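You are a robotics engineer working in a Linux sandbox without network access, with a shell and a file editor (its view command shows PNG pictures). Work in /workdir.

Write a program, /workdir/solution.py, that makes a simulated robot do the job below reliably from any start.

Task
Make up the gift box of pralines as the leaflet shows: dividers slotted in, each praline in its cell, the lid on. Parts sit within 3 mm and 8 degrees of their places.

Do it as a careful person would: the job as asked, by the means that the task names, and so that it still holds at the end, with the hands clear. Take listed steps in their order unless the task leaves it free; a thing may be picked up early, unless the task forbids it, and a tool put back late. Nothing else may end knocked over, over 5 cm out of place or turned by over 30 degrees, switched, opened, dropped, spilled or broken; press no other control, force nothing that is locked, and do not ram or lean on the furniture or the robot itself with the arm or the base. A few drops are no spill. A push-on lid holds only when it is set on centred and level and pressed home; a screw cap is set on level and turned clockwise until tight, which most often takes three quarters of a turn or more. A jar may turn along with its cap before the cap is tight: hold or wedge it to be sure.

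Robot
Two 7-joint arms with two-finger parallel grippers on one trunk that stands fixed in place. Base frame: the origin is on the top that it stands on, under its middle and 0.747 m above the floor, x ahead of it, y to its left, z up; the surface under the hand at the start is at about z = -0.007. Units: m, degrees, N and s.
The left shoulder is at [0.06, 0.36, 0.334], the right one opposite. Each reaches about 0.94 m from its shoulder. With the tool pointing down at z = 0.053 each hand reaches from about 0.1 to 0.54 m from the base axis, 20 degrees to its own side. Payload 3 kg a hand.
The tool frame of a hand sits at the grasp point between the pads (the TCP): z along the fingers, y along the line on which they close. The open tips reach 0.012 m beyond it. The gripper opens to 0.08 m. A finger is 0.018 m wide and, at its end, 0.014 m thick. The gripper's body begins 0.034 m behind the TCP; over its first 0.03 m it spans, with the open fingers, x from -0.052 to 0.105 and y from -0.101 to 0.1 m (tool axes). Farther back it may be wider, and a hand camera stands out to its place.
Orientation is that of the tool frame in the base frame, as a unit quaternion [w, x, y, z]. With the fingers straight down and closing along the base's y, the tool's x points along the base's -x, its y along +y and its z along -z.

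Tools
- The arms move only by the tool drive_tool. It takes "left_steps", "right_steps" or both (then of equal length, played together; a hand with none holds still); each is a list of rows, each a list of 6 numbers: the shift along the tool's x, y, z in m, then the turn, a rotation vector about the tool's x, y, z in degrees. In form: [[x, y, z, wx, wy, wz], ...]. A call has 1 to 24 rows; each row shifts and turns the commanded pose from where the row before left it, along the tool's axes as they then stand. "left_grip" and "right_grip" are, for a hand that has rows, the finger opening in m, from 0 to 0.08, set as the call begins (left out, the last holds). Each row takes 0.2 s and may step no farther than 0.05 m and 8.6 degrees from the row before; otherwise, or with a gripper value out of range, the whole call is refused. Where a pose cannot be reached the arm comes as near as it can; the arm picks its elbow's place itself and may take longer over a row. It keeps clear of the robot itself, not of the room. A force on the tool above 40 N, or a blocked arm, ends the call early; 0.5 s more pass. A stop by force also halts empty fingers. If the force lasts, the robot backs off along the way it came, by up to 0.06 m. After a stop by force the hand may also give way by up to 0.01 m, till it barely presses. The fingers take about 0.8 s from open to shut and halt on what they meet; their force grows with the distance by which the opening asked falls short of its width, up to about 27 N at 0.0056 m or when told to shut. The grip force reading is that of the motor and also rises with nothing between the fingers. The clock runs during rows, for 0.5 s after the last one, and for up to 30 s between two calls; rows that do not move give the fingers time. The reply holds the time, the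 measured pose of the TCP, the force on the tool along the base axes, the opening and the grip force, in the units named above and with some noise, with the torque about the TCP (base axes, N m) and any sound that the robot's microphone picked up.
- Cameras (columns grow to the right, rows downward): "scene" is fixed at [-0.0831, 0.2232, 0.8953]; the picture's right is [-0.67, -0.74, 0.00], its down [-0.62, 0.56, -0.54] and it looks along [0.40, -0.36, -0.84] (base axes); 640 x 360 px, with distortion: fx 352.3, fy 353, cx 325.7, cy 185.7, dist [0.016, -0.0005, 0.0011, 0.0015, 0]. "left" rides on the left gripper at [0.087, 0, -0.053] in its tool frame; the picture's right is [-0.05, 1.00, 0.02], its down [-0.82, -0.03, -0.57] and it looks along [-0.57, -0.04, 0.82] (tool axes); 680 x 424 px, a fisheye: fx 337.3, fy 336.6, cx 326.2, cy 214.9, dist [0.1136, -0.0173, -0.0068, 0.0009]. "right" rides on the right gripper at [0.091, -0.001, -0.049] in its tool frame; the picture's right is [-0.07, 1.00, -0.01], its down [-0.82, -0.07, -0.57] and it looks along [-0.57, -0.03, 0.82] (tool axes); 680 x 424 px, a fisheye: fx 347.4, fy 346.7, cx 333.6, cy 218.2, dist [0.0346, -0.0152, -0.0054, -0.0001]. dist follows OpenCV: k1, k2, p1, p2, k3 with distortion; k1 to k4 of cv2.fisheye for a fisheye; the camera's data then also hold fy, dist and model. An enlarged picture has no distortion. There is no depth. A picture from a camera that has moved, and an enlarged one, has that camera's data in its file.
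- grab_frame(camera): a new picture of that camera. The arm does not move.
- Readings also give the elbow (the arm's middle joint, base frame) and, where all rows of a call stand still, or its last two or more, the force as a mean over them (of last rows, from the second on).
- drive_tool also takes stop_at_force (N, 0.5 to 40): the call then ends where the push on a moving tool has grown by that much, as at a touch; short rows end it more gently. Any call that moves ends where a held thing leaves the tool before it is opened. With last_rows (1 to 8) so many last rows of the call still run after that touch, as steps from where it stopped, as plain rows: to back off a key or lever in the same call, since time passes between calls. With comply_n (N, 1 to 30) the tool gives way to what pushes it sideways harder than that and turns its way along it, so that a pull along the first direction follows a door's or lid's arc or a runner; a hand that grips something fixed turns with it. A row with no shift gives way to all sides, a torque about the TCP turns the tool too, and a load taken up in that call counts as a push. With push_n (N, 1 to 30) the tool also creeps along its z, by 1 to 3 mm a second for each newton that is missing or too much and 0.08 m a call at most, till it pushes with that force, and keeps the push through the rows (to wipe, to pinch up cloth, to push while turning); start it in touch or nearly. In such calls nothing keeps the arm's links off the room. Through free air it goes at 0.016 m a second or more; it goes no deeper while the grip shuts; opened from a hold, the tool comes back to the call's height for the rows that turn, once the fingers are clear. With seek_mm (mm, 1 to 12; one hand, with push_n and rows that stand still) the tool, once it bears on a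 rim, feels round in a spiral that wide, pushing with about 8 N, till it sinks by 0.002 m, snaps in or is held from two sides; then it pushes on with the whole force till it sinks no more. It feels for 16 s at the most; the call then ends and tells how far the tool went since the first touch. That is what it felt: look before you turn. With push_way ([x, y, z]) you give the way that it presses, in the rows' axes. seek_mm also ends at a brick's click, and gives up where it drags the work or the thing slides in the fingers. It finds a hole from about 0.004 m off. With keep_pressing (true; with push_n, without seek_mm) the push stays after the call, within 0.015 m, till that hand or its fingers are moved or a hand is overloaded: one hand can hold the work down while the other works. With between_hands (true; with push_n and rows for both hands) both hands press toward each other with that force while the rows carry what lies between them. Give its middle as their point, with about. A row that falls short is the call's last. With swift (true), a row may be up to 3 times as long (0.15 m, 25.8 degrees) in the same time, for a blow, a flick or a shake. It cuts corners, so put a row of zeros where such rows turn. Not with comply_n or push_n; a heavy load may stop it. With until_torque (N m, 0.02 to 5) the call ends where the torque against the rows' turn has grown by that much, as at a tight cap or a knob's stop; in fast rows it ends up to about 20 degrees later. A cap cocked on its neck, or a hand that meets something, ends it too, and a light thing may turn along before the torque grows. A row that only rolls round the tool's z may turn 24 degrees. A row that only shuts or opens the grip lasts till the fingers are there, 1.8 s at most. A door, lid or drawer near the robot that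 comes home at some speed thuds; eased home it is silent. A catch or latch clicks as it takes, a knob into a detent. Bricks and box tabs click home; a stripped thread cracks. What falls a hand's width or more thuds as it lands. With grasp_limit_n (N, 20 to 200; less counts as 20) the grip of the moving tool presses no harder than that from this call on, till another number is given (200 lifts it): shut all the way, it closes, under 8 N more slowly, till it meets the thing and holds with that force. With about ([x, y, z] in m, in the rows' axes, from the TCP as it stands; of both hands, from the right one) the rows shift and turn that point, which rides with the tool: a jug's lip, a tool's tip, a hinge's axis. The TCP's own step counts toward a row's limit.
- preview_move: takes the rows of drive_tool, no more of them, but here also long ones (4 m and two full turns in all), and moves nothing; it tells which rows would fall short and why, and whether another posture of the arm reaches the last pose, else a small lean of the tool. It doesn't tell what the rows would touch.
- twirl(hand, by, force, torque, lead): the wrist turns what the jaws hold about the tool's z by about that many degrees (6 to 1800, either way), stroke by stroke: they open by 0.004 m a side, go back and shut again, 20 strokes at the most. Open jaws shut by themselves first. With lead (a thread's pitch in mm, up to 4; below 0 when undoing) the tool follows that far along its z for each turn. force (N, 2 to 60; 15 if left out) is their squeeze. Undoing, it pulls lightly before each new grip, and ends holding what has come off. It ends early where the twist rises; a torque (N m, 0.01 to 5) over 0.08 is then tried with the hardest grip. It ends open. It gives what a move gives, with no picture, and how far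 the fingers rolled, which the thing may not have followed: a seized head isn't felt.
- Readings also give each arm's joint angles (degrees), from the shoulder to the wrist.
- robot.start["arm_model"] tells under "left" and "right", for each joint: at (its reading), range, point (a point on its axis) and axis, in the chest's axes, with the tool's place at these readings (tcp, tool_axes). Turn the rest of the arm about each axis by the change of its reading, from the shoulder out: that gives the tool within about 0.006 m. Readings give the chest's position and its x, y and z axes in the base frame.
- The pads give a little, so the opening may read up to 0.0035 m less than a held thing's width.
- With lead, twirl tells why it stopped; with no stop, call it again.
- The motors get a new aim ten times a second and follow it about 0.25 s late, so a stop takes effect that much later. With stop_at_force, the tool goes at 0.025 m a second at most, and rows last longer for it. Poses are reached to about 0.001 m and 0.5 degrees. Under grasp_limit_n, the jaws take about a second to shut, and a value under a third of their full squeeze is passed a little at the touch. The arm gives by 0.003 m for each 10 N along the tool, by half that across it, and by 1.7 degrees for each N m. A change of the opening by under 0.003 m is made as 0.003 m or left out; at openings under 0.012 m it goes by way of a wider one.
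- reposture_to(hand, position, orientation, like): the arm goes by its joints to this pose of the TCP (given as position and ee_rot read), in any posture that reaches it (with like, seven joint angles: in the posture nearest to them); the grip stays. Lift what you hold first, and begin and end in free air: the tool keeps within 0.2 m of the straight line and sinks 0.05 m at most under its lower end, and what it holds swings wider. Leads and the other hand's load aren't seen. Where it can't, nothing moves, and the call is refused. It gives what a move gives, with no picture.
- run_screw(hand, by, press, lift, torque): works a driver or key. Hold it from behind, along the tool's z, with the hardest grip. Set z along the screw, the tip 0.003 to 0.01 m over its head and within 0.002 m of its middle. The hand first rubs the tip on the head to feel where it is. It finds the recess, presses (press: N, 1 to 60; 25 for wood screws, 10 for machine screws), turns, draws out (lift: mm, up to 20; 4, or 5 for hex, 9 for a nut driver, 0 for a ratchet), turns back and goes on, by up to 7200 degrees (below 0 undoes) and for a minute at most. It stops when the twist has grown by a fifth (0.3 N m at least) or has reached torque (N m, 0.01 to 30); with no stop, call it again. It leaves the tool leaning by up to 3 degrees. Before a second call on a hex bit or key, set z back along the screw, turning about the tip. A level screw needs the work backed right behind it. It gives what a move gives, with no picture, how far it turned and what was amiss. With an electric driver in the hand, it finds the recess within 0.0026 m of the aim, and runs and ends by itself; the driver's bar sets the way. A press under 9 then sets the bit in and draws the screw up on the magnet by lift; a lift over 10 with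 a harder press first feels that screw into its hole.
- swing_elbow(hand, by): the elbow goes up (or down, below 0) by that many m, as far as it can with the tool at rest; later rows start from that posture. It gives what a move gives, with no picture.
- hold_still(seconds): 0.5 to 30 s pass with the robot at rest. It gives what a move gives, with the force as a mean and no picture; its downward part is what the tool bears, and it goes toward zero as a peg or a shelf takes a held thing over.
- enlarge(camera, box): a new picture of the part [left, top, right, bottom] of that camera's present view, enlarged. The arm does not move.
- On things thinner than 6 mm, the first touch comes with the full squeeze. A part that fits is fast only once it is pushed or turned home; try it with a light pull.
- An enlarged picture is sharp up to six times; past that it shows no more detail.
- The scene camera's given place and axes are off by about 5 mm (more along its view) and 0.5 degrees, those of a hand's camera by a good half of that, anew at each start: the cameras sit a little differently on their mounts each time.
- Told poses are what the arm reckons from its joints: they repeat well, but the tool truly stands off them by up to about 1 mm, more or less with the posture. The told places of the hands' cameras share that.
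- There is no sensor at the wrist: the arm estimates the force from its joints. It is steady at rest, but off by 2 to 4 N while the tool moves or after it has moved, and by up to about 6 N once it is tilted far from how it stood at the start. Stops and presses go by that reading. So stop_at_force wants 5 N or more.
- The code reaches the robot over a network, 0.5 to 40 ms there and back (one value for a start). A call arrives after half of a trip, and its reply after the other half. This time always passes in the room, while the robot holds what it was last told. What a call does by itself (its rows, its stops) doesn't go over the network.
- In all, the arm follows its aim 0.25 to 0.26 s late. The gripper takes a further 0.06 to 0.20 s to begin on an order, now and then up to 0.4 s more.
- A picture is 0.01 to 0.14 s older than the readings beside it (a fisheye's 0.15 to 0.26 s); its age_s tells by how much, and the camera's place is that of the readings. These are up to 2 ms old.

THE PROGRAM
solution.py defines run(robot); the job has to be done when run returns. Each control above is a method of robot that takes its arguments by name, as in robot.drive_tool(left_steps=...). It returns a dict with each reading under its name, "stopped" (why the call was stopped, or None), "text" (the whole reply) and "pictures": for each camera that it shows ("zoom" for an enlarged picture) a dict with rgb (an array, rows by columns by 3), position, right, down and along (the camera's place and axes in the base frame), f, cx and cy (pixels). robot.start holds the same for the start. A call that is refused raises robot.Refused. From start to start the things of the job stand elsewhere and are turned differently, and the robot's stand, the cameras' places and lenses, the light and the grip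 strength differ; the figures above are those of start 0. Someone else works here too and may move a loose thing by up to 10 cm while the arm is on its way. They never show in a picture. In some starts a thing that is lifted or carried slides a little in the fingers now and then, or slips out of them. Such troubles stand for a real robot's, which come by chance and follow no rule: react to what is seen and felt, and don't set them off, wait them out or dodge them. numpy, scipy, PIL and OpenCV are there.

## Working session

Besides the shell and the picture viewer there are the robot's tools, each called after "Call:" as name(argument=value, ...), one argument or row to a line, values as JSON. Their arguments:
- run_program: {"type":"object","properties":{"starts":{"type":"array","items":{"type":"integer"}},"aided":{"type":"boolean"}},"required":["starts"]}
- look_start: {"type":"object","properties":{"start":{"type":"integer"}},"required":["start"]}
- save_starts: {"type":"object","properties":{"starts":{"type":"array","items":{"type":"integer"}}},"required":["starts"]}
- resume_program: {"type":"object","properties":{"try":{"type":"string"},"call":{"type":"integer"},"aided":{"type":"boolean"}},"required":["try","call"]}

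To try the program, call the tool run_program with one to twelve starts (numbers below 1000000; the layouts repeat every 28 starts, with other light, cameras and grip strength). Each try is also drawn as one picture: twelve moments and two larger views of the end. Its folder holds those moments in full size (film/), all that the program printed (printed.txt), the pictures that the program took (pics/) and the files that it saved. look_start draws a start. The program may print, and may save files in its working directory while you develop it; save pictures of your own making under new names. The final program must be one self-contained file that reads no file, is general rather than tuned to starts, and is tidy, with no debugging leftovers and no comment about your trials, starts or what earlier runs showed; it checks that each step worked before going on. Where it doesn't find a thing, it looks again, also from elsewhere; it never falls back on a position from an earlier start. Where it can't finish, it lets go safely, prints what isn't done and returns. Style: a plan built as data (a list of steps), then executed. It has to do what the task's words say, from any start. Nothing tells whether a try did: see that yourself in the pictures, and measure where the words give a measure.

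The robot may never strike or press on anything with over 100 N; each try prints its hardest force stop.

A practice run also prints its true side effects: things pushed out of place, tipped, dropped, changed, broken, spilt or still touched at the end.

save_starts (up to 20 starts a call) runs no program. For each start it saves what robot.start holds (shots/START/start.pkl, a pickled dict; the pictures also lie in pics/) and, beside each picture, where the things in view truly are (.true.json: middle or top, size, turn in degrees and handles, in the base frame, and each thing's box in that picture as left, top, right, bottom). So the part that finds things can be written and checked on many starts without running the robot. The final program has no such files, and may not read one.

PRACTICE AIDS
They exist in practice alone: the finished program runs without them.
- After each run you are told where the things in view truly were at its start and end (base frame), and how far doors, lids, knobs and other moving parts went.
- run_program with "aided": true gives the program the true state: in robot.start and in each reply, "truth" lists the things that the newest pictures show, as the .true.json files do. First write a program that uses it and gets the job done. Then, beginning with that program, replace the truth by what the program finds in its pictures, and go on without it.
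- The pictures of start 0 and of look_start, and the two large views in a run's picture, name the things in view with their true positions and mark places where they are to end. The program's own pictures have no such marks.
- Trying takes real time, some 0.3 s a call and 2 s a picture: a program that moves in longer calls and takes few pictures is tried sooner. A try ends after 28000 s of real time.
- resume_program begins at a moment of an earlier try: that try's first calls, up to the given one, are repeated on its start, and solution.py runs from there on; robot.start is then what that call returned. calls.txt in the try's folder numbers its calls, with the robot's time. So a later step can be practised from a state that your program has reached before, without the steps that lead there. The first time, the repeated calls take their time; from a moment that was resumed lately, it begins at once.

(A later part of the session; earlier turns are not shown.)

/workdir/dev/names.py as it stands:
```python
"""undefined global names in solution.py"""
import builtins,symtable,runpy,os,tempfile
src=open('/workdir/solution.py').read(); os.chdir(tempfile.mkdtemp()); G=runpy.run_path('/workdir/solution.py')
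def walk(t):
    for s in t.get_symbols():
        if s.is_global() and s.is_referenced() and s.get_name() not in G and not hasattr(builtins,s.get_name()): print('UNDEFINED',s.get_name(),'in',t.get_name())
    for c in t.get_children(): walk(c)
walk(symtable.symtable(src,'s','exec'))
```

```bash
cd /workdir; cat mk.sh; wc -l src/*.py; cat dev/fake.py | head -c 4000
```

```text
cd /workdir; cat src/*.py > solution.py; if [ "$1" != final ]; then cat dev/log.py dev/hook.py >> solution.py; fi; python -m pyflakes solution.py 2>/dev/null; python -c "import ast;ast.parse(open('solution.py').read())"
  104 src/a_geom.py
   81 src/b_shot.py
  156 src/c_track.py
  142 src/d_shapes.py
  143 src/e_find.py
  189 src/f_arm.py
  148 src/g_hand.py
   41 src/h_plan.py
  460 src/i_job.py
  260 src/j_recover.py
 1724 total
"""kinematic fake robot: the real job code, with fits that return their priors.  fake.py [layouts]"""
from lib import *
import lib
from multiprocessing import Pool
from t_dry import true_pralines, LY
class Fake:
    class Refused(Exception): pass
    def __init__(s):
        s.q={k:REST.copy() for k in MIRROR}; s.aim={k:tool_pose(k,REST) for k in MIRROR}; s.o={k:.08 for k in MIRROR}; s.f={k:0 for k in MIRROR}; s.width=.003; s.n=0; s.short=0
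        st=pickle.load(open('shots/0/start.pkl','rb')); s.pic=st['pictures']; s.mount={k:inverse(toolpose(st,k))@told_camera(s.pic[k]) for k in MIRROR}; s.start=s.reply()
    def reply(s):
        r={'stopped':None}; s.n+=1
        for k in MIRROR:
            T=tool_pose(k,s.q[k]); x,y,z,w=Rotation.from_matrix(T[:3,:3]).as_quat()
            r.update({k+'_position':T[:3,3],k+'_ee_rot':[w,x,y,z],k+'_joint angles':s.q[k].copy(),k+'_opening':s.o[k],k+'_finger_force':s.f[k]})
        return r
    def hold_still(s,**k): return s.reply()
    def reposture_to(s,hand,position,orientation,like): s.q[hand]=np.array(like); s.aim[hand]=tool_pose(hand,like); return s.reply()
    def drive_tool(s,**kw):
        for k in MIRROR:
            rows=np.array(kw.get(k+'_steps',np.zeros((0,6)))); assert len(rows)<=24 and (length(rows[:,:3])<=.05).all() and (length(rows[:,3:])<=8.6).all()
            for row in rows:
                s.aim[k]=s.aim[k]@nudge(row)
                for _ in range(3):
                    T=tool_pose(k,s.q[k]); e=np.r_[s.aim[k][:3,3]-T[:3,3],Rotation.from_matrix(s.aim[k][:3,:3]@T[:3,:3].T).as_rotvec()]
                    s.q[k]=np.clip(s.q[k]+np.degrees(np.linalg.pinv(jacobian(k,s.q[k]))@e),*LIMITS.T)
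            if k+'_grip' in kw: s.o[k]=max(kw[k+'_grip'],s.width); s.f[k]=20*(kw[k+'_grip']<s.width)
        return s.reply()
    def grab_frame(s,camera):
        C=tool_pose(camera,s.q[camera])@s.mount[camera]; s.n+=1
        return {'pictures':{camera:dict(s.pic[camera],position=C[:3,3],right=C[:3,0],down=C[:3,1],along=C[:3,2])}}
    def enlarge(s,camera,box): return {'pictures':{'zoom':s.grab_frame(camera)['pictures'][camera]}}
lib.track=lambda shots,shape,pose,scale,slack,screens=(): Fit(pose,scale,1.,1.)
def setup(i):
    R=Fake(); j=Job(R); d=LY[i]; j.hand=j.hands[1]; j.table,j.scale,j.box,j.rack=d['z'],d['scale'],d['box'],level(d['rack'])
    j.leaflet=Fit(d['leaflet'] if i!=13 else flat(.329,-.103,d['z'],-121),1.08,1,1)
    j.racked={k:Part('short divider' if k else 'long divider',j.rack@j.sized(RACK_SEATS[k]),j.scale) for k in range(6)}
    j.loose=[*j.racked.values(),Part('lid',level(d['lid']),j.scale)]+[Part(n,flat(c[0],c[1],j.table+.004),j.scale) for n,c in true_pralines(i)]
    return R,j
def one(i):
    t0=time.process_time(); R,j=setup(i); out=[]
    for step in items()[:int(os.environ.get('N',99))]:
        R.width=KINDS[step.name].width*j.scale
        try:
            if step.name=='lid': [j.look_over(i) for a,i in make_plan() if a!='put' and i in j.done]
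            j.pick(step); h=j.hand; g=h.grasp; j.place(step); j.check(step,0)
            out.append(h.side[0]+('%d'%round(-np.degrees(np.arcsin(-g[2,0])))).replace('0','',int(abs(g[2,0])<.01)))
        except Setback as e:
            out.append('!'+str(e)[4:30]+'!'); j.hand.held=None; j.stray=None
    return '%2d %s | %s balked %d calls %d cpu %.0f'%(i,''.join(out),j.drawn or '',sum(len(h.balked) for h in j.hands),R.n,time.process_time()-t0)
if __name__=='__main__':
    for t in Pool(2).map(one,[int(a) for a in sys.argv[1:]] or range(28),1): print(t)
```

```bash
cd /workdir; cat src/i_job.py
```

```text
# ---------------------------------------------------------------- keeping track of the work

HIGH, RISE = 0.38, 0.045
REST = np.array([-35.0, -25, 0, 140, 0, 65, -35])
FULL_BOX = block(127, 47, 0, 31)
AHEAD, LEFT, RIGHT = (0.35, 0.08), (0.38, 0.36), (0.3, -0.25)
LOOKOUTS = (AHEAD, LEFT, RIGHT, (0.55, 0.2), (0.45, -0.4), (0.3, 0.55), (0.25, -0.5), (0.55, -0.1))


class Part:
    def __init__(self, name, pose, scale):
        self.name, self.kind, self.pose, self.body = name, KINDS[name], pose, KINDS[name].body * scale


class Bench:
    """The two hands, and where the things were last seen."""

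    def __init__(self, robot):
        self.hands = [Hand(robot, side) for side in ("left", "right")]
        self.hand = self.hands[0]
        self.table, self.scale, self.tray, self.box_lost = 0.0, 1.0, RIGHT, False
        self.box = self.rack = self.leaflet = self.stray = None
        self.loose, self.racked, self.done = [], dict.fromkeys(range(len(RACK_SEATS))), []

    def sized(self, pose):
        return frame(pose[:3, 3] * self.scale, pose[:3, :3])

    def seat(self, item):
        return self.sized(flat(*item.seat))

    def other(self, hand):
        return self.hands[hand is self.hands[0]]

    def things(self, but=None):
        """The box and the parts in and round it, but for one, as (pose, blocks)."""
        parts = [(part.pose, part.name) for part in self.loose if part is not but]
        parts += [(self.box @ self.seat(item), item.name) for item in self.done]
        things = [(pose, np.array([KINDS[name].body] + [BOW] * (name == "lid"))) for pose, name in parts]
        return [(pose, blocks * self.scale) for pose, blocks in [(self.box, BOX_SIDES), *things] if pose is not None]

    def room(self, hand, beside=None):
        """What an arm has to keep clear of; the other arm is at rest by the time it works, unless its posture is given."""
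        things = [(pose, [body * self.scale]) for pose, body in ((self.box, block(131, 51, 0, 17.5)), (self.rack, BOARD)) if pose is not None]
        if self.leaflet is not None:
            things.append((self.leaflet.pose @ LEAFLET_FACE, [LEAFLET * self.leaflet.scale * [1.02, 1.02, 35]]))
        if beside is None:
            beside = self.other(hand).posture if hand is self.hand else REST
        return Room(hand.side, beside, self.table, things + self.things(), hand.balked)

    def take_up(self, hand):
        """Work with this hand from now on; the other one goes out of the way."""
        if hand is not self.hand:
            self.hand.travel(REST, self.room(self.hand))
            self.hand = hand
        if hand.mount is hand.told_mount and hand.held is None:
            hand.calibrate()

    def handiest(self, hand, poses, rise, bias=0, beside=None):
        """The awkwardness, the posture and the number of the pose that a hand gets over most easily; bias favours the first poses."""
        room, best = self.room(hand, beside), (np.inf, None, None)
        for k, pose in enumerate(poses):
            if bias * k > best[0]:
                break
            q, cost = room.stances(pose, rise)
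            cost += bias * k + length(q - hand.posture) / 100
            if cost.min(initial=np.inf) < best[0]:
                best = cost.min(), q[cost.argmin()], k
        return best

    def go_over(self, poses, rise, bias=0):
        """Bring the hand over one of the poses, and tell its number."""
        for _ in range(4):
            _, posture, k = self.handiest(self.hand, poses, rise, bias)
            if posture is not None and self.hand.travel(posture, self.room(self.hand)):
                return k
        raise Setback(f"the {self.hand.side} hand does not get over the place")

    def send_over(self, poses, rise, bias=0):
        """The same, with whichever empty hand does it more easily."""
        costs = [np.inf if hand.held else self.handiest(hand, poses, rise, bias)[0] + (hand is not self.hand) for hand in self.hands]
        if min(costs) == np.inf:
            raise Setback("no hand gets over the place")
        self.take_up(self.hands[np.argmin(costs)])
        return self.go_over(poses, rise, bias)

    def view(self, place, distance, yaws=range(-90, 91, 30), leans=(-3, -15)):
        """A picture of a place, as a rule from nearly straight above it."""
        cameras = [flat(*place[:2], self.table, yaw) @ DOWN @ turned(1, lean) @ turned(2, 90) @ frame((0, 0.15 * distance, -distance))
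                   for yaw in yaws for lean in leans]
        self.send_over(cameras @ inverse(self.hand.mount), 0)
        self.hand.grip(0.08)
        shot = self.hand.look()
        if self.leaflet is not None:
            shot.screens.append((self.leaflet.pose @ LEAFLET_FACE, [LEAFLET * self.leaflet.scale]))
        return shot

    def views(self, places, distances=()):
        """Pictures, from high up unless distances are given: first of the given places, then all over the table."""
        for place, distance in zip(itertools.chain(places, LOOKOUTS), itertools.chain(distances, itertools.repeat(0.45))):
            try:
                yield self.view(place, distance), place
            except Setback as setback:
                print(f"A view was left out: {setback}.")

    def on_table(self, fit):
        return flat(*fit.pose[:2, 3], self.table, yaw_of(fit.pose))

    def survey(self):
        for hand in self.hands:
            hand.move(raised(hand.pose, max(HIGH - hand.pose[2, 3], 0)))
        self.take_up(self.other(self.hand))
        fits = []
        for y in (-0.17, -0.35, 0.02):
            fits.append(find_leaflet(self.view((0.56, y), 0.58, (0,), (-28, -33)), self.table - 0.005))
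            if is_good(fits[-1], 0.53):
                break
        self.leaflet = best_of(fits)
        self.find_box()
        self.find_dividers()
        self.find_lid()
        self.find_pralines()

    def find_box(self):
        """Find the box; the first time, two views of it also give the things' scale and the table's height."""
        for shot, place in self.views([] if self.box is None else [self.box[:2, 3]]):
            fit = find_flat(shot, BOX_STENCIL, box_outline, 0.012, self.table, self.scale, place, 0.25)
            if not is_good(fit, 0.35):
                continue
            heights, guesses = [], [fit.pose @ frame((k * CELL, 0, 0)) for k in (0, 1, -1)]
            fit = best_of(track([shot], box_outline, guess, fit.scale, [4, 4, 4, 0.3, 0.3, 2, 0.02]) for guess in guesses)
            for distance in (0.45, 0.22)[self.box is not None:]:
                shot = self.view(fit.pose[:2, 3], distance)
                shot = self.hand.look_closer(shot, carry(fit.pose, corners_of(FLANGE) * fit.scale))
                fit = track([shot], box_shape, level(fit.pose), fit.scale, [4, 4, 10, 0.4, 0.4, 1, 0])
                heights.append((shot.eye[2], (shot.eye[2] - fit.pose[2, 3]) / fit.scale))
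            if not is_good(fit, 0.45):
                continue
            if self.box is None:
                self.scale, self.table = np.polyfit(*np.transpose(heights)[::-1], 1)
            about_face = self.box is not None and self.box[:3, 0] @ fit.pose[:3, 0] < 0
            self.box, self.box_lost = self.on_table(fit) @ turned(2, 180 * about_face), False
            return
        raise Setback("the box was not found")

    def seek(self, name, place, finder, mark):
        """The level pose of the first find that passes a mark; failing that, of the best in all views if it comes near it."""
        fits = []
        for shot, middle in self.views([place]):
            fit = finder(shot, middle)
            fits += [fit] * int(is_good(fit, 0.7 * mark))
            if is_good(fit, mark):
                break
        if not fits:
            raise Setback(f"the {name} was not found")
        return self.on_table(best_of(fits))

    def find_dividers(self):
        seats, known = list(self.racked), self.rack

        def finder(shot, place):
            scope = (place, 0.3, range(0, 360, 4)) if known is None else (known[:2, 3], 0.12, yaw_of(known) + np.arange(-32, 33, 4))
            return find_flat(shot, rack_stencil(seats), rack_shape(seats), 0.014, self.table, self.scale, *scope)

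        self.rack = self.seek("rack", LEFT if known is None else known[:2, 3], finder, 0.45)
        self.racked = {k: Part("short divider" if k else "long divider", self.rack @ self.sized(RACK_SEATS[k]), self.scale) for k in seats}
        self.loose = [part for part in self.loose if "divider" not in part.name] + list(self.racked.values())

    def note_rack(self, pose):
        self.rack = level(pose)
        for k, divider in self.racked.items():
            divider.pose = level(pose @ self.sized(RACK_SEATS[k]))

    def find_lid(self):
        def finder(shot, place):
            shot.screens.append((self.box, [FULL_BOX * self.scale]))
            return find_flat(shot, LID_STENCIL, lid_shape, 0.03, self.table, self.scale, place, 0.33)

        pose = self.seek("lid", next((part.pose[:2, 3] for part in self.loose if part.name == "lid"), LEFT), finder, 0.7)
        self.loose = [part for part in self.loose if part.name != "lid"] + [Part("lid", pose, self.scale)]

    def find_pralines(self):
        """Look for the pralines that are left, but for a stray one: round the tray and, failing any, all over the table."""
        flavours = [item.name for item in PRALINES if item not in self.done]
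        others = [part for part in self.loose if part.name not in FLAVOURS or part is self.stray]
        screens, sightings = [(self.box, [FULL_BOX * self.scale])], []
        if self.stray:
            flavours.remove(self.stray.name)
            screens.append((self.stray.pose, [1.1 * self.stray.body]))
        places = (np.add(self.tray, shift) for shift in ((0, 0), (-0.03, 0.03), (0.05, -0.05), (0.05, 0.05)))
        for count, (shot, place) in enumerate(self.views(places, (0.45, 0.3, 0.3, 0.3))):
            shot.screens += screens
            sightings += sight_pralines(shot, self.table + TRAY_FLOOR, self.scale, place, 0.75 * (shot.eye[2] - self.table))
            found = deal_flavours(sightings, flavours)
            self.loose = others + [Part(name, pose, self.scale) for name, pose, _ in found]
            self.tray = np.median([pose[:2, 3] for _, pose, _ in found] or [self.tray], 0)
            sure = sum(sureness > 0.52 for _, _, sureness in found)
            if count > 0 and sure == len(flavours) or count > 2 and sure:
                return

    def strike_off(self, part):
        self.loose = [other for other in self.loose if other is not part]
        self.racked = {k: divider for k, divider in self.racked.items() if divider is not part}


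# ---------------------------------------------------------------- taking a part and putting it in

ALONG_PADS = np.array([1, 0, 1, 0, 1, 0])
LEANS = (0, 12, -10, 22, -18, 32, 42, -26, 50)


def hold(along, tips, lean):
    """The tool's pose in the frame of a part that it holds across its length, with the finger tips at a height."""
    tool = DOWN @ turned(1, lean) @ frame((0, 0, -6 * MM))
    lowest = carry(tool, np.array([[7.5, 0, 12.4], [-7.5, 0, 12.4]]) * MM)[:, 2].min()
    return frame((along, 0, tips - lowest)) @ tool


class Packer(Bench):
    def __init__(self, robot):
        super().__init__(robot)
        self.drawn, self.attempt = set(), 0

    def shows(self, fit, mark):
        """Whether a fit shows a thing where it is expected; as the light may be poor, the mark sinks from attempt to attempt."""
        return fit.score > mark * (1 - 0.05 * self.attempt)

    def holds(self, kind, lean):
        return [hold(along * MM * self.scale, kind.tips * MM * self.scale, lean) for along in kind.holds]

    def finger_room(self, part, tool, others):
        """How far the open fingers stay from the pralines round a part."""
        middles = [pose[:3, 3] + [0, 0, 0.02] for pose in others if apart(pose, part.pose)[0] > 0.015]
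        local = np.abs(carry(inverse(tool), np.reshape(middles, (-1, 3))))
        beyond = np.abs(local[:, :2] - [0, part.kind.gape * self.scale / 2 + 0.007]) - [0.009, 0.007]
        return length(np.maximum(beyond, 0)).min(initial=1) - 0.013 * self.scale

    def choose(self, item):
        """The handiest way to put an item in: the part, the hand, its pose in the part's frame and its posture."""
        kind, seat = KINDS[item.name], self.box @ self.seat(item)
        parts = [self.stray] if self.stray else [part for part in self.loose if part.name == item.name]
        if not parts:
            raise Setback(f"no {item.name} is at hand")
        pralines = [part.pose for part in self.loose if part.name in FLAVOURS]
        pralines += [self.box @ self.seat(done) for done in self.done if done.name in FLAVOURS]
        best_lean = 14 if item.name == "short divider" else 0
        options = sorted(((abs(lean - best_lean) / 12 + 0.4 * k + 0.5 * (hand is not self.hand), hand, grasp) for hand in self.hands
                          for lean in LEANS for k, grasp in enumerate(self.holds(kind, lean))), key=lambda option: option[0])
        least, best = np.inf, None
        for penalty, hand, grasp in options:
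            if penalty + 1.5 > least:
                break
            room = self.room(hand)
            ends, end_cost = map(np.concatenate, zip(*(room.stances(seat @ turned(2, kind.turns[0] + turn) @ grasp, RISE) for turn in kind.seat_turns)))
            if penalty + end_cost.min(initial=np.inf) + 1.5 >= least:
                continue
            for part, turn in itertools.product(parts, kind.turns):
                tool = part.pose @ turned(2, turn) @ grasp
                crowding = max(0.007 - self.finger_room(part, tool, pralines), 0) / 0.002
                q, cost = room.stances(tool, RISE)
                cost += penalty + crowding ** 2 + length(q - hand.posture) / 250 + (end_cost + length(q[:, None] - ends) / 120).min(1)
                if cost.min(initial=np.inf) < least:
                    least, best = cost.min(), (part, hand, turned(2, turn) @ grasp, q[cost.argmin()])
        if best is None:
            raise Setback(f"no hand reaches both a {item.name} and its place")
        return best

    def awkwardness(self, pose):
        """How awkward it is, at best, to hold a short divider at a pose."""
        kind, rooms = KINDS["short divider"], [Room(hand.side, REST, self.table, []) for hand in self.hands]
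        return min(abs(lean) / 12 + room.stances(pose @ turned(2, turn) @ grasp, RISE)[1].min(initial=30)
                   for lean in LEANS for grasp in self.holds(kind, lean) for turn in kind.turns for room in rooms)

    def make_room(self, name, carrier, seats):
        """Where the rack or the box stands too near the robot, draw it away, once, by the divider held in it."""
        def cost(shift):
            return max(self.awkwardness(carrier @ frame((shift, 0, 0)) @ self.sized(seat)) for seat in seats) + 60 * abs(shift)

        shift = 0 if name in self.drawn or not seats or cost(0) < 2.4 else min((0, 0.025, -0.025, 0.04, -0.04), key=cost)
        if shift:
            self.drawn.add(name)
            self.hand.move(frame(shift * carrier[:3, 0]) @ self.hand.aim, pace=0.003, stop_at_force=10)
        return carrier @ frame((shift, 0, 0))

    def draw_tray(self):
        """Where a praline stands too near the robot, draw the tray away, once, with the finger tips on a bare spot of it."""
        spots = np.array([part.pose[:3, 3] for part in self.loose if part.name in FLAVOURS and part is not self.stray])

        def room(shift):
            return (length(spots[:, None] + shift - FIXED_BALLS[:, :3]) - FIXED_BALLS[:, 3]).min()

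        if "tray" in self.drawn or len(spots) < 4 or room(0) > (0.05 if self.hand.balked else 0.034):
            return
        self.drawn.add("tray")
        clearance, fingers = self.room(self.hand).clearance, np.mgrid[-1:1:3j, -1:1:9j, 0:1:1j].T * [0.009, 0.03, 0]
        tools = sorted((flat(*np.mean(pair, 0), yaw) @ hold(0, 0, 0) for pair in itertools.combinations(spots, 2) for yaw in range(0, 360, 30)),
                       key=lambda tool: 0.1 * length(tool[:3, 3] - spots.mean(0)) - min(clearance(carry(tool, fingers)).min(), 0.015))[:12]
        tool = tools[self.send_over(tools, RISE, 0.3)]
        self.hand.grip(0)
        self.hand.move(raised(tool, -0.004), pace=0.004, stop_at_force=6)
        self.hand.move(raised(self.hand.aim, -0.005), frame(max(rings((30, -5)), key=room)) @ self.hand.aim, pace=0.003, stop_at_force=30)
        self.hand.move(raised(self.hand.aim, RISE))
        self.find_pralines()

    def see_part(self, shot, part):
        """Bring a loose part's pose up to date."""
        if part in self.racked.values():
            fit = track([shot], rack_shape(list(self.racked)), self.rack, self.scale, [3, 3, 1, 0.3, 0.3, 1, 0])
            if self.shows(fit, 0.38):
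                return self.note_rack(fit.pose)
        else:
            fit = track([shot], part.kind.shape, part.pose, self.scale, [3, 3, 1.7, 0.3, 0.3, part.name not in FLAVOURS, 0], self.things(part))
            if self.shows(fit, 0.43):
                part.pose = level(fit.pose) if tilt_of(fit.pose) < 4 else fit.pose
                return
        raise Setback(f"the {part.name} is not where it was")

    def see_held(self, shot, lengthwise, margin):
        """Measure how the part lies in the hand: lengthwise it may be off by so many mm; a slide has to fit better by the margin."""
        hand = self.hand
        pivot = level(hand.grasp)
        shape = moved(hand.held.kind.shape, frame(inverse(pivot)[:3, 3] / self.scale, pivot[:3, :3].T))
        hand.in_hand = nudge(step_of(hand.in_hand @ hand.grasp) * ALONG_PADS) @ inverse(hand.grasp)
        slacks, least = [[lengthwise, 0.3, 0.7, 0.1, 0.4, 0.2, 0], [lengthwise, 0.3, 2.5, 0.1, 4, 0.2, 0]], 0.4
        if hand.held.name in FLAVOURS:
            slacks = [[0.1, 0.3, 1.5, 0.1, 1, 0, 0]]
        for fit in [track([shot], shape, shot.tool @ hand.in_hand @ pivot, self.scale, slack) for slack in slacks]:
            if fit.score > least:
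                hand.in_hand, least = inverse(shot.tool) @ fit.pose @ inverse(pivot), fit.score + margin

    def see_box(self, shot, *screens):
        """Until the box is full, its short dividers help to place it lengthwise."""
        full = all(item in self.done for item in PRALINES)
        shape = divided_box_shape([item.seat for item in self.done if item.name == "short divider" and not full])
        fit = track([shot], shape, self.box, self.scale, [2, 2, 1, 0.3, 0.3, 1, 0], [*self.things()[1:], *screens])
        self.box_lost = not self.shows(fit, np.interp(shot.eye[2] - self.table, (0.1, 0.22), (0.5, 0.34)))
        if self.box_lost:
            raise Setback("the box is not where it was")
        self.box = level(fit.pose)
        return fit.pose

    def close_on(self, part, grasp, *other_widths):
        hand = self.hand
        if part.name in FLAVOURS:
            hand.pinch(part.kind.width * self.scale)
        else:
            hand.grip(0)
        if not hand.is_holding():
            self.stray = part
            raise Setback(f"the fingers missed the {part.name}")
        self.strike_off(part)
        hand.held, hand.grasp, hand.in_hand = part, grasp, inverse(hand.pose) @ part.pose
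        if all(abs(hand.opening - width) > 0.001 + 0.2 * width for width in (part.kind.width, *other_widths)):
            self.let_go()
            raise Setback(f"the {part.name} lay askew between the fingers")

    def lift(self):
        self.hand.move(raised(self.hand.aim, RISE), pace=0.01)
        if not self.hand.is_holding():
            raise Setback(f"the {self.hand.held.name} did not come up with the hand")

    def pick(self, item):
        if item.name in FLAVOURS and not self.stray:
            self.draw_tray()
        part, hand, grasp, posture = self.choose(item)
        self.take_up(hand)
        hand.grip(part.kind.gape * self.scale)
        if not hand.travel(posture, self.room(hand)):
            self.go_over([part.pose @ grasp], RISE)
        for rise in (RISE, 0.02):
            hand.move(raised(part.pose @ grasp, rise))
            self.see_part(hand.look(), part)
        hand.move(part.pose @ grasp, pace=0.005, stop_at_force=7)
        if apart(hand.pose, part.pose @ grasp)[0] > 0.003:
            raise Setback(f"the fingers met something over the {part.name}")
        from_rack, turn = part in self.racked.values(), turned(2, yaw_of(grasp) - part.kind.turns[0] - 180)
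        part.pose = part.pose @ turn
        self.close_on(part, inverse(turn) @ grasp)
        if from_rack and part.name == "short divider":
            self.note_rack(self.make_room("rack", self.rack, [RACK_SEATS[k] for k in (1, 5) if k in self.racked]))
        self.lift()
        self.see_held(hand.look(), 1, 0.12)

    def way_in(self, part):
        """A part's poses in its seat's frame as it goes in.

        A divider's near end goes in first, up to the wall; then it is levelled and sunk with a wiggle.
        """
        rim = (RIM - FLOOR) * self.scale
        if part.name == "lid":
            return [frame((0, 0, height)) for height in (rim + 0.006, -0.001)]
        if part.name in FLAVOURS:
            return [frame((0.0012, 0, height)) for height in (rim + 0.006, 0.0018)]
        heel, up = frame((part.body[0, 0], 0, 0)), 7 if part.name == "short divider" else 3.5
        wiggle = [(1 - t, np.cos(4 * np.pi * t), 1.4 * np.sin(4 * np.pi * t)) for t in np.linspace(0, 1, 17)]
        return [frame((x * MM, y * MM, height)) @ heel @ turned(1, -lean) @ inverse(heel) for x, y, height, lean in (
            (2.2, 0, rim + 0.005, up), (2.2, 0, rim - 0.005, up), (2, 0, rim - 0.005, up), (-1, 0, rim - 0.005, up),
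            (-1.3, 0, rim - 0.005, 0.75 * up), *((0.9 * rest - 2.2, y, rim - 0.005, 0.72 * up * rest ** 0.6) for rest, _, y in wiggle),
            *((-1 - 1.2 * x, y, rest * (rim - 0.004) - 0.001, 0) for rest, x, y in wiggle), (-1, 0, -0.001, 0))]

    def put_in(self, seat, *doubts):
        """Line the held part up by eye and lower it into its seat; tell how far short of it it ends.

        The second, nearer look at the box is left out where it would only graze it.
        """
        hand, part = self.hand, self.hand.held
        box, way = self.box, self.way_in(part)
        for pose, grazing in ((frame((0, 0, RISE)), 0), (way[0], 0.065)):
            hand.move(box @ seat @ pose @ inverse(hand.in_hand), pace=0.01)
            shot = hand.look()
            self.see_held(shot, *doubts)
            if shot.eye[2] > self.table + grazing:
                box = self.see_box(shot, (shot.tool @ hand.in_hand, [part.body]))
        tools = box @ seat @ way @ inverse(hand.in_hand)
        hand.move(*tools, pace=0.002, stop_at_force=13 if "divider" in part.name else 7)
        if part.name == "lid" and hand.pose[2, 3] - tools[-1][2, 3] < 0.01:
            hand.move(raised(tools[-1], -0.008), pace=0.001, stop_at_force=20)
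        if not hand.is_holding():
            raise Setback(f"the {part.name} slipped out")
        return (inverse(box @ seat) @ hand.pose @ hand.in_hand)[2, 3]

    def let_go(self):
        """Open the hand and draw it up; until it is seen in its seat, the part counts as stray."""
        hand = self.hand
        if hand.held is not None:
            self.stray, hand.held = hand.held, None
            self.stray.pose = hand.pose @ hand.in_hand
            self.loose.append(self.stray)
        hand.grip(hand.opening + 0.01)
        hand.move(raised(hand.aim, RISE), pace=0.01)

    def place(self, item):
        hand, part = self.hand, self.hand.held
        seats = [self.seat(item) @ turned(2, turn) for turn in part.kind.seat_turns]
        seat = seats[self.go_over(self.box @ seats @ inverse(hand.in_hand), RISE)]
        shortfalls = (self.put_in(seat @ flat(0, side * 0.9 * MM, 0, side * 0.45), *doubts)
                      for side, *doubts in ((0, 0.1, 0.12), (1, 0.1, 0.04), (-1, 1, 0.04)))
        if all(shortfall > (0.006 if item.name in FLAVOURS else 0.004) for shortfall in shortfalls):
            raise Setback(f"the {part.name} did not go down into its place")
        if item.name == "long divider":
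            self.box = self.make_room("box", self.box, [flat(x * CELL, 0, FLOOR, 90) for x in (-2.5, 2.5)])
        self.let_go()

    def check(self, item):
        """See whether the part that was let go sits in its seat, or a little off it."""
        part, seat = self.stray, self.seat(item)
        shot = self.hand.look() if item.name in FLAVOURS else self.view(carry(self.box @ seat, (0, 0.09, 0)), 0.22)
        box, screens = (self.box, []) if item.name == "lid" else (self.see_box(shot), self.things(part))
        fit = track([shot], part.kind.shape, box @ seat, self.scale, part.kind.slack, screens)
        off = (carry(inverse(box @ seat) @ fit.pose, corners_of(part.body)) - corners_of(part.body)) / MM
        seated = np.less((length(off[:, :2]).max(), off[:, 2].max()), np.add(part.kind.play, min(0.2 * self.attempt, 1.2))).all()
        if not self.shows(fit, 0.4) or not (seated or item.name in FLAVOURS):
            raise Setback(f"the {part.name} does not sit in its place")
        part.pose = level(fit.pose)
        if seated:
            self.strike_off(part)
            self.stray = None
            self.done.append(item)
        return seated
```

```bash
cd /workdir; cat src/j_recover.py
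```

```text
# ---------------------------------------------------------------- making up for setbacks

# Ways to hold a divider, as (share of the distance to its end, lean); the first leave most room for the other hand.
END_WAYS = [(-1, -17), (1, 40), (-1, -8), (-1, 0), (1, 25), *itertools.product((1, -0.7, 0.7, -0.35, 0.35, 0), (0, 22))]
# Ways to right a praline, as (turn of the hand, its lean as it takes it, its lean as it sets it down, the tips' height
# in mm). The last ones only lift it out of a crowd or a cell.
RIGHTING_WAYS = [(0, 45, -20, 6), (180, -20, 45, 6), (180, -10, 50, 6), (0, 33, -24, 6), (180, 0, 52, 6),
                 *((turn, 0, 0, tips) for tips in (6, 11, 14.5) for turn in (0, 180))]


def end_holds(part, tips, ways):
    end = min(part.body[1, 0] - 0.007, 0.09)
    return [turned(2, turn) @ hold(share * end, tips, lean) for share, lean in ways for turn in (0, 180)]


class Job(Packer):
    def __init__(self, robot):
        super().__init__(robot)
        self.second_looks = 0

    def bare_spots(self, part):
        """Level poses on the open table that leave room round a part and lie near the box, the best first."""
        spots = np.array([flat(x, y, self.table, yaw) for x in np.arange(0.26, 0.53, 0.02)
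                          for y in np.arange(-0.44, 0.45, 0.02) for yaw in range(0, 360, 20) if np.hypot(x, y) < 0.57])
        lines = spots[:, None, :3, 3] + np.linspace(*part.body[:, :1], 9) * spots[:, None, :3, 0]
        berths = [(other.pose, [TRAY_BERTH]) for other in self.loose if other.name in FLAVOURS] + [(self.leaflet.pose, [LEAFLET_BERTH])]
        room = np.min([room.clearance(lines) for room in (self.room(self.hand), Room(self.hand.side, REST, self.table, berths))], (0, 2))
        reach = length(spots[:, :3, 3] - SHOULDER * MIRROR[self.hand.side])
        cost = 0.05 * length(spots[:, :2, 3] - [0.38, self.box[1, 3]]) + np.maximum(reach - 0.7, 0) - np.minimum(room - part.body[1, 1], 0.05)
        return spots[np.argsort(cost)[np.arange(100) + np.arange(100) ** 2 // 20]]

    def come_down(self, tool, part):
        """Go down to a pose over the table, and on to a touch unless the part is frail."""
        self.hand.move(raised(tool, 0.025))
        self.hand.move(raised(tool, 0 if part.name in FLAVOURS else -0.004), pace=0.004, stop_at_force=6)

    def set_down(self):
        """Stand what the hand holds on the open table. A divider first settles between loose fingers."""
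        hand = self.hand
        tools = self.bare_spots(hand.held) @ hand.grasp
        self.come_down(tools[self.go_over(tools, RISE, 0.1)], hand.held)
        if hand.opening < 0.005:
            hand.grip(hand.opening + 0.0035)
            hand.grip(0)
        self.let_go()

    def masked(self, shot, margin=1.5):
        """Take account of the known things in a picture; as they look like a divider, one is not even sought in front of them."""
        nearer = 0.5 * ("divider" in self.stray.name)
        for pose, blocks in [(self.rack, BOARD_SIDES * self.scale), *self.things(self.stray)] * (self.stray.name != "lid"):
            blocks = np.sort(blocks, 1) + [[-margin * MM], [margin * MM]]
            shot.screens.append((pose, blocks + nearer * (carry(inverse(pose), shot.eye) - blocks)))
        return shot

    def find_stray(self, item):
        """Look for the stray part, however it lies, first where it was last; then measure it from three sides."""
        part = self.stray
        middle = frame(part.body.mean(0))
        margin, least_share, least_merit = (4, 0.55, 0.37) if "divider" in part.name else (1.5, 0, 0.4 if part.name == "lid" else 0.47)
        guesses = [raised(part.pose, min(self.table + 0.008 - part.pose[2, 3], 0)) @ middle, self.box @ self.seat(item) @ middle]
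        for shot, place in self.views([part.pose[:2, 3]], itertools.repeat(0.35)):
            fit = find_fallen(self.masked(shot, margin), part, guesses, self.table, self.scale, place)
            if merit_of(fit) < 0.8 * least_merit:
                continue
            shots, corners = [], carry(fit.pose @ inverse(middle), corners_of(part.body))
            for side in (0, 1, -1):
                with contextlib.suppress(Setback):
                    shot = self.view(carry(level(fit.pose), (0, 0.09 * side, 0)), 0.24) if side else shot
                    shots.append(self.masked(self.hand.look_closer(shot, corners, 110)))
            fit = measure_fallen(shots, part, fit.pose, self.scale)
            if fit.share > least_share and merit_of(fit) * min(colour_match(shot, part, fit.pose) + 0.2, 1) > least_merit:
                part.pose = right_way_round(shots, part, fit) @ inverse(middle)
                self.strike_off(part)
                self.loose.append(part)
                if part.name in FLAVOURS and any(other.name in FLAVOURS and 0 < apart(other.pose, part.pose)[0] < 0.08 for other in self.loose):
                    self.find_pralines()
                return part.pose
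        self.strike_off(part)
        self.stray = part if part.name == "lid" else None
        raise Setback(f"the {part.name} was not found again")

    def take_fallen(self, foot, holds):
        """Take the stray part in the first handy hold that leaves room for the fingers, else in a last one; tell its number."""
        part = self.stray
        gape = part.kind.gape * self.scale
        fingers = np.mgrid[-1:1:7j, -1:1:17j, 0:1:2j].T * [0.009, gape / 2 + 0.014, 0.01]
        rack = (self.rack, np.array([BOARD - [0, 0, 3 * MM], *POSTS]) * self.scale)
        clearance = Room(self.hand.side, REST, self.table, [rack, *self.things(part)]).clearance
        roomy = [k for k, grasp in enumerate(holds) if clearance(carry(foot @ grasp, fingers)).min() > 0.001]
        if not roomy and part.name == "short divider" and self.racked and apart(foot, self.rack)[0] < 0.13:
            self.strike_off(part)
            self.stray = None
            raise Setback("the short divider lies too near others in the rack, and is left till last")
        roomy = roomy or [-2, -1]
        while roomy:
            k = roomy[self.send_over([foot @ holds[k] for k in roomy], RISE, 0.6)]
            self.hand.grip(gape)
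            self.come_down(foot @ holds[k], part)
            blocked = apart(self.hand.pose, foot @ holds[k])[0] > 0.004
            if roomy := [j for j in roomy if blocked and apart(holds[j], holds[k])[0] > 0.016]:
                self.hand.move(raised(self.hand.aim, RISE))
        self.close_on(part, holds[k], part.kind.body[1, 2])
        self.hand.in_hand = inverse(foot @ holds[k]) @ part.pose
        self.lift()
        return k

    def hand_over(self):
        """Hold a divider upright by its edges, for the other hand to take it by its faces, if it can get there."""
        giver, taker, part = self.hand, self.other(self.hand), self.hand.held
        holds, options = end_holds(part, 4 * MM, END_WAYS[:2]), []
        for place in itertools.product((0.3, 0.42), (-0.1, 0.1), (0.22, 0.34), range(0, 360, 30)):
            cost, posture, _ = self.handiest(giver, [flat(*place) @ inverse(giver.in_hand)], 0)
            if posture is not None:
                options.append((cost + self.handiest(taker, flat(*place) @ holds, RISE, beside=posture)[0], posture))
        if not any(cost < 18 and giver.travel(posture, self.room(giver)) for cost, posture in sorted(options, key=lambda option: option[0])[:4]):
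            return
        meeting, self.hand = giver.pose @ giver.in_hand, taker
        taker.grip(0.026)
        grasp = holds[self.go_over(meeting @ holds, RISE)]
        taker.move(raised(meeting @ grasp, 0.025), meeting @ grasp, pace=0.005)
        part.pose = meeting
        self.close_on(part, grasp)
        giver.held = None
        giver.grip(0.03)
        giver.move(giver.aim @ frame((0, 0, -RISE)), pace=0.01)
        giver.travel(REST, self.room(giver, taker.posture))

    def right_divider(self):
        part = self.stray
        ridge = unrolled(part.pose @ frame(part.body.mean(0)))
        lie = inverse(ridge) @ part.pose
        foot = ridge @ frame((0, 0, carry(lie, corners_of(part.body))[:, 2].min()))
        part.pose = ridge @ turned(0, -90 * np.sign(lie[1, 2])) @ frame(-part.body.mean(0))
        self.take_fallen(foot, end_holds(part, 0, END_WAYS))
        if self.hand.opening > 0.011:
            self.hand_over()
        elif lie[2, 2] < 0:
            self.hand.grasp = turned(0, 18) @ self.hand.grasp
        self.set_down()

    def right_praline(self):
        """Turn a praline that lies on its side so far up that it drops onto its foot."""
        part = self.stray
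        foot = raised(level(part.pose @ frame((0, 0, 0.02 * self.scale)) @ turned(1, -90)), -0.013)
        holds = [turned(2, turn) @ hold(0, tips * MM, lean) for turn, lean, _, tips in RIGHTING_WAYS]
        turn, _, lean, _ = RIGHTING_WAYS[self.take_fallen(foot, holds)]
        grasp = turned(2, turn) @ hold(0, 0, lean)
        lowest = carry(grasp @ self.hand.in_hand, np.vstack([SWEET, rings((12.4, 0))]) * self.scale)[:, 2].min()
        self.hand.grasp = raised(grasp, 0.001 - lowest)
        self.set_down()

    def draw_back(self):
        self.hand.pause()
        with contextlib.suppress(Setback):
            if self.hand.held and self.hand.is_holding():
                self.hand.move(raised(self.hand.aim, np.clip(self.table + 0.09 - self.hand.aim[2, 3], 0, RISE)), pace=0.01)
            else:
                self.let_go()

    def empty_hands(self):
        for hand in self.hands:
            if hand.held:
                self.take_up(hand)
                self.set_down()

    def find_anew(self, name):
        """Look for parts of a kind where they are kept; if there is none, one has gone astray."""
        if name == "lid":
            self.find_lid()
        elif name in FLAVOURS:
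            self.find_pralines()
        elif self.racked:
            self.find_dividers()
        if all(part.name != name for part in self.loose):
            self.stray = Part(name, flat(*self.tray, self.table) if name in FLAVOURS else self.rack, self.scale)

    def recover(self, item):
        """After a setback, look anew at what an item needs, and right what has fallen over.

        At some attempts the part is also stood elsewhere, so as to get a new hold on it.
        """
        self.draw_back()
        holder = self.hand
        if holder.held and tilt_of(holder.held.pose) < 25 and (self.attempt % 2 or self.box_lost):
            with contextlib.suppress(Setback):
                if self.box_lost:
                    self.find_box()
                return self.take_up(holder)
        elsewhere = "divider" in item.name and self.attempt % 3 == 0 and not holder.held
        self.empty_hands()
        if self.box_lost or self.stray and "divider" in item.name:
            self.find_box()
        if self.stray is None:
            self.find_anew(item.name)
        for most_tilt in (-1 if elsewhere else 25, 25, 25, 25):
            if self.stray is None or tilt_of(self.find_stray(item)) < most_tilt or item.name == "lid":
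                return
            (self.right_praline if item.name in FLAVOURS else self.right_divider)()
        raise Setback(f"the {item.name} does not stand up")

    def uncover(self, item):
        """Lay a stray lid aside if it lies over the box."""
        spots = carry(inverse(self.box) @ self.stray.pose, np.mgrid[-1:1:13j, -1:1:5j, 0:1:1j].T * LID[1])
        if (np.abs(spots) < LID[1])[..., :2].all(-1).any():
            self.pick(item)
            self.set_down()
        self.find_box()
        self.stray = None
        self.second_looks += 1

    def put(self, item, upset=False):
        """Put an item in its place. A lid that went astray may have jogged the pralines: then tell the steps to be taken anew."""
        for attempt in range(10):
            self.attempt = attempt
            try:
                if upset:
                    self.recover(item)
                if item.name == "lid" and self.stray and self.second_looks < 3:
                    self.uncover(item)
                    return closing_steps()
                if not self.hand.held:
                    self.pick(item)
                self.place(item)
                if self.check(item):
                    return
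                upset = False
            except Setback as setback:
                print(f"Setback with the {item.name}: {setback}.")
                upset = True
        raise Setback(f"the {item.name} could not be put in its place")

    def look_over(self, item):
        """See that a praline has not been jogged out of its place since it was put in, or put it back."""
        self.done.remove(item)
        self.stray = part = Part(item.name, self.box @ self.seat(item), self.scale)
        self.loose.append(part)
        self.attempt = 1
        try:
            self.send_over([part.pose @ turned(2, turn) @ self.holds(part.kind, lean)[0] for lean in LEANS for turn in part.kind.seat_turns], RISE, 0.2)
            if self.check(item):
                return
            upset = False
        except Setback:
            upset = True
        self.put(item, upset)


def run(robot):
    job, plan = Job(robot), make_plan()
    try:
        job.survey()
        while plan:
            action, item = plan.pop(0)
            plan[:0] = getattr(job, action)(item) or []
    except Setback as setback:
        left = [item.name for action, item in make_plan() if action == "put" and item not in job.done]
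        print(f"Stopped, as {setback}. Not done: {', '.join(left)}.")
        for ending in (job.draw_back, job.empty_hands, job.let_go):
            with contextlib.suppress(Setback):
                ending()
```

```bash
cd /workdir; sed -i 's/j.check(step,0)/j.check(step)/' dev/fake.py; sh mk.sh; python dev/names.py | head -c 1200; timeout 550 python dev/fake.py 3 18 13 2>&1 | tail -n 12 | head -c 2500
```

```text
UNDEFINED k in top
UNDEFINED seat in top
UNDEFINED side in top
UNDEFINED balls in top
UNDEFINED flavour in top
UNDEFINED row in top
 3 rr22r12r22r22r50r-10r22rr22r12r-10r12r12l-10rr22r22l | {'rack'} balked 0 calls 525 cpu 62
18 r-10r12r12r22r22r42ll12lllr12r-10r22l-10lr!ilk is at hand!l | {'box'} balked 0 calls 536 cpu 65
13 l-10l22l12l12l12l22ll32l-10r32r-10l12l-26l-26l32l-26r-26l22r | {'box'} balked 0 calls 589 cpu 107
```

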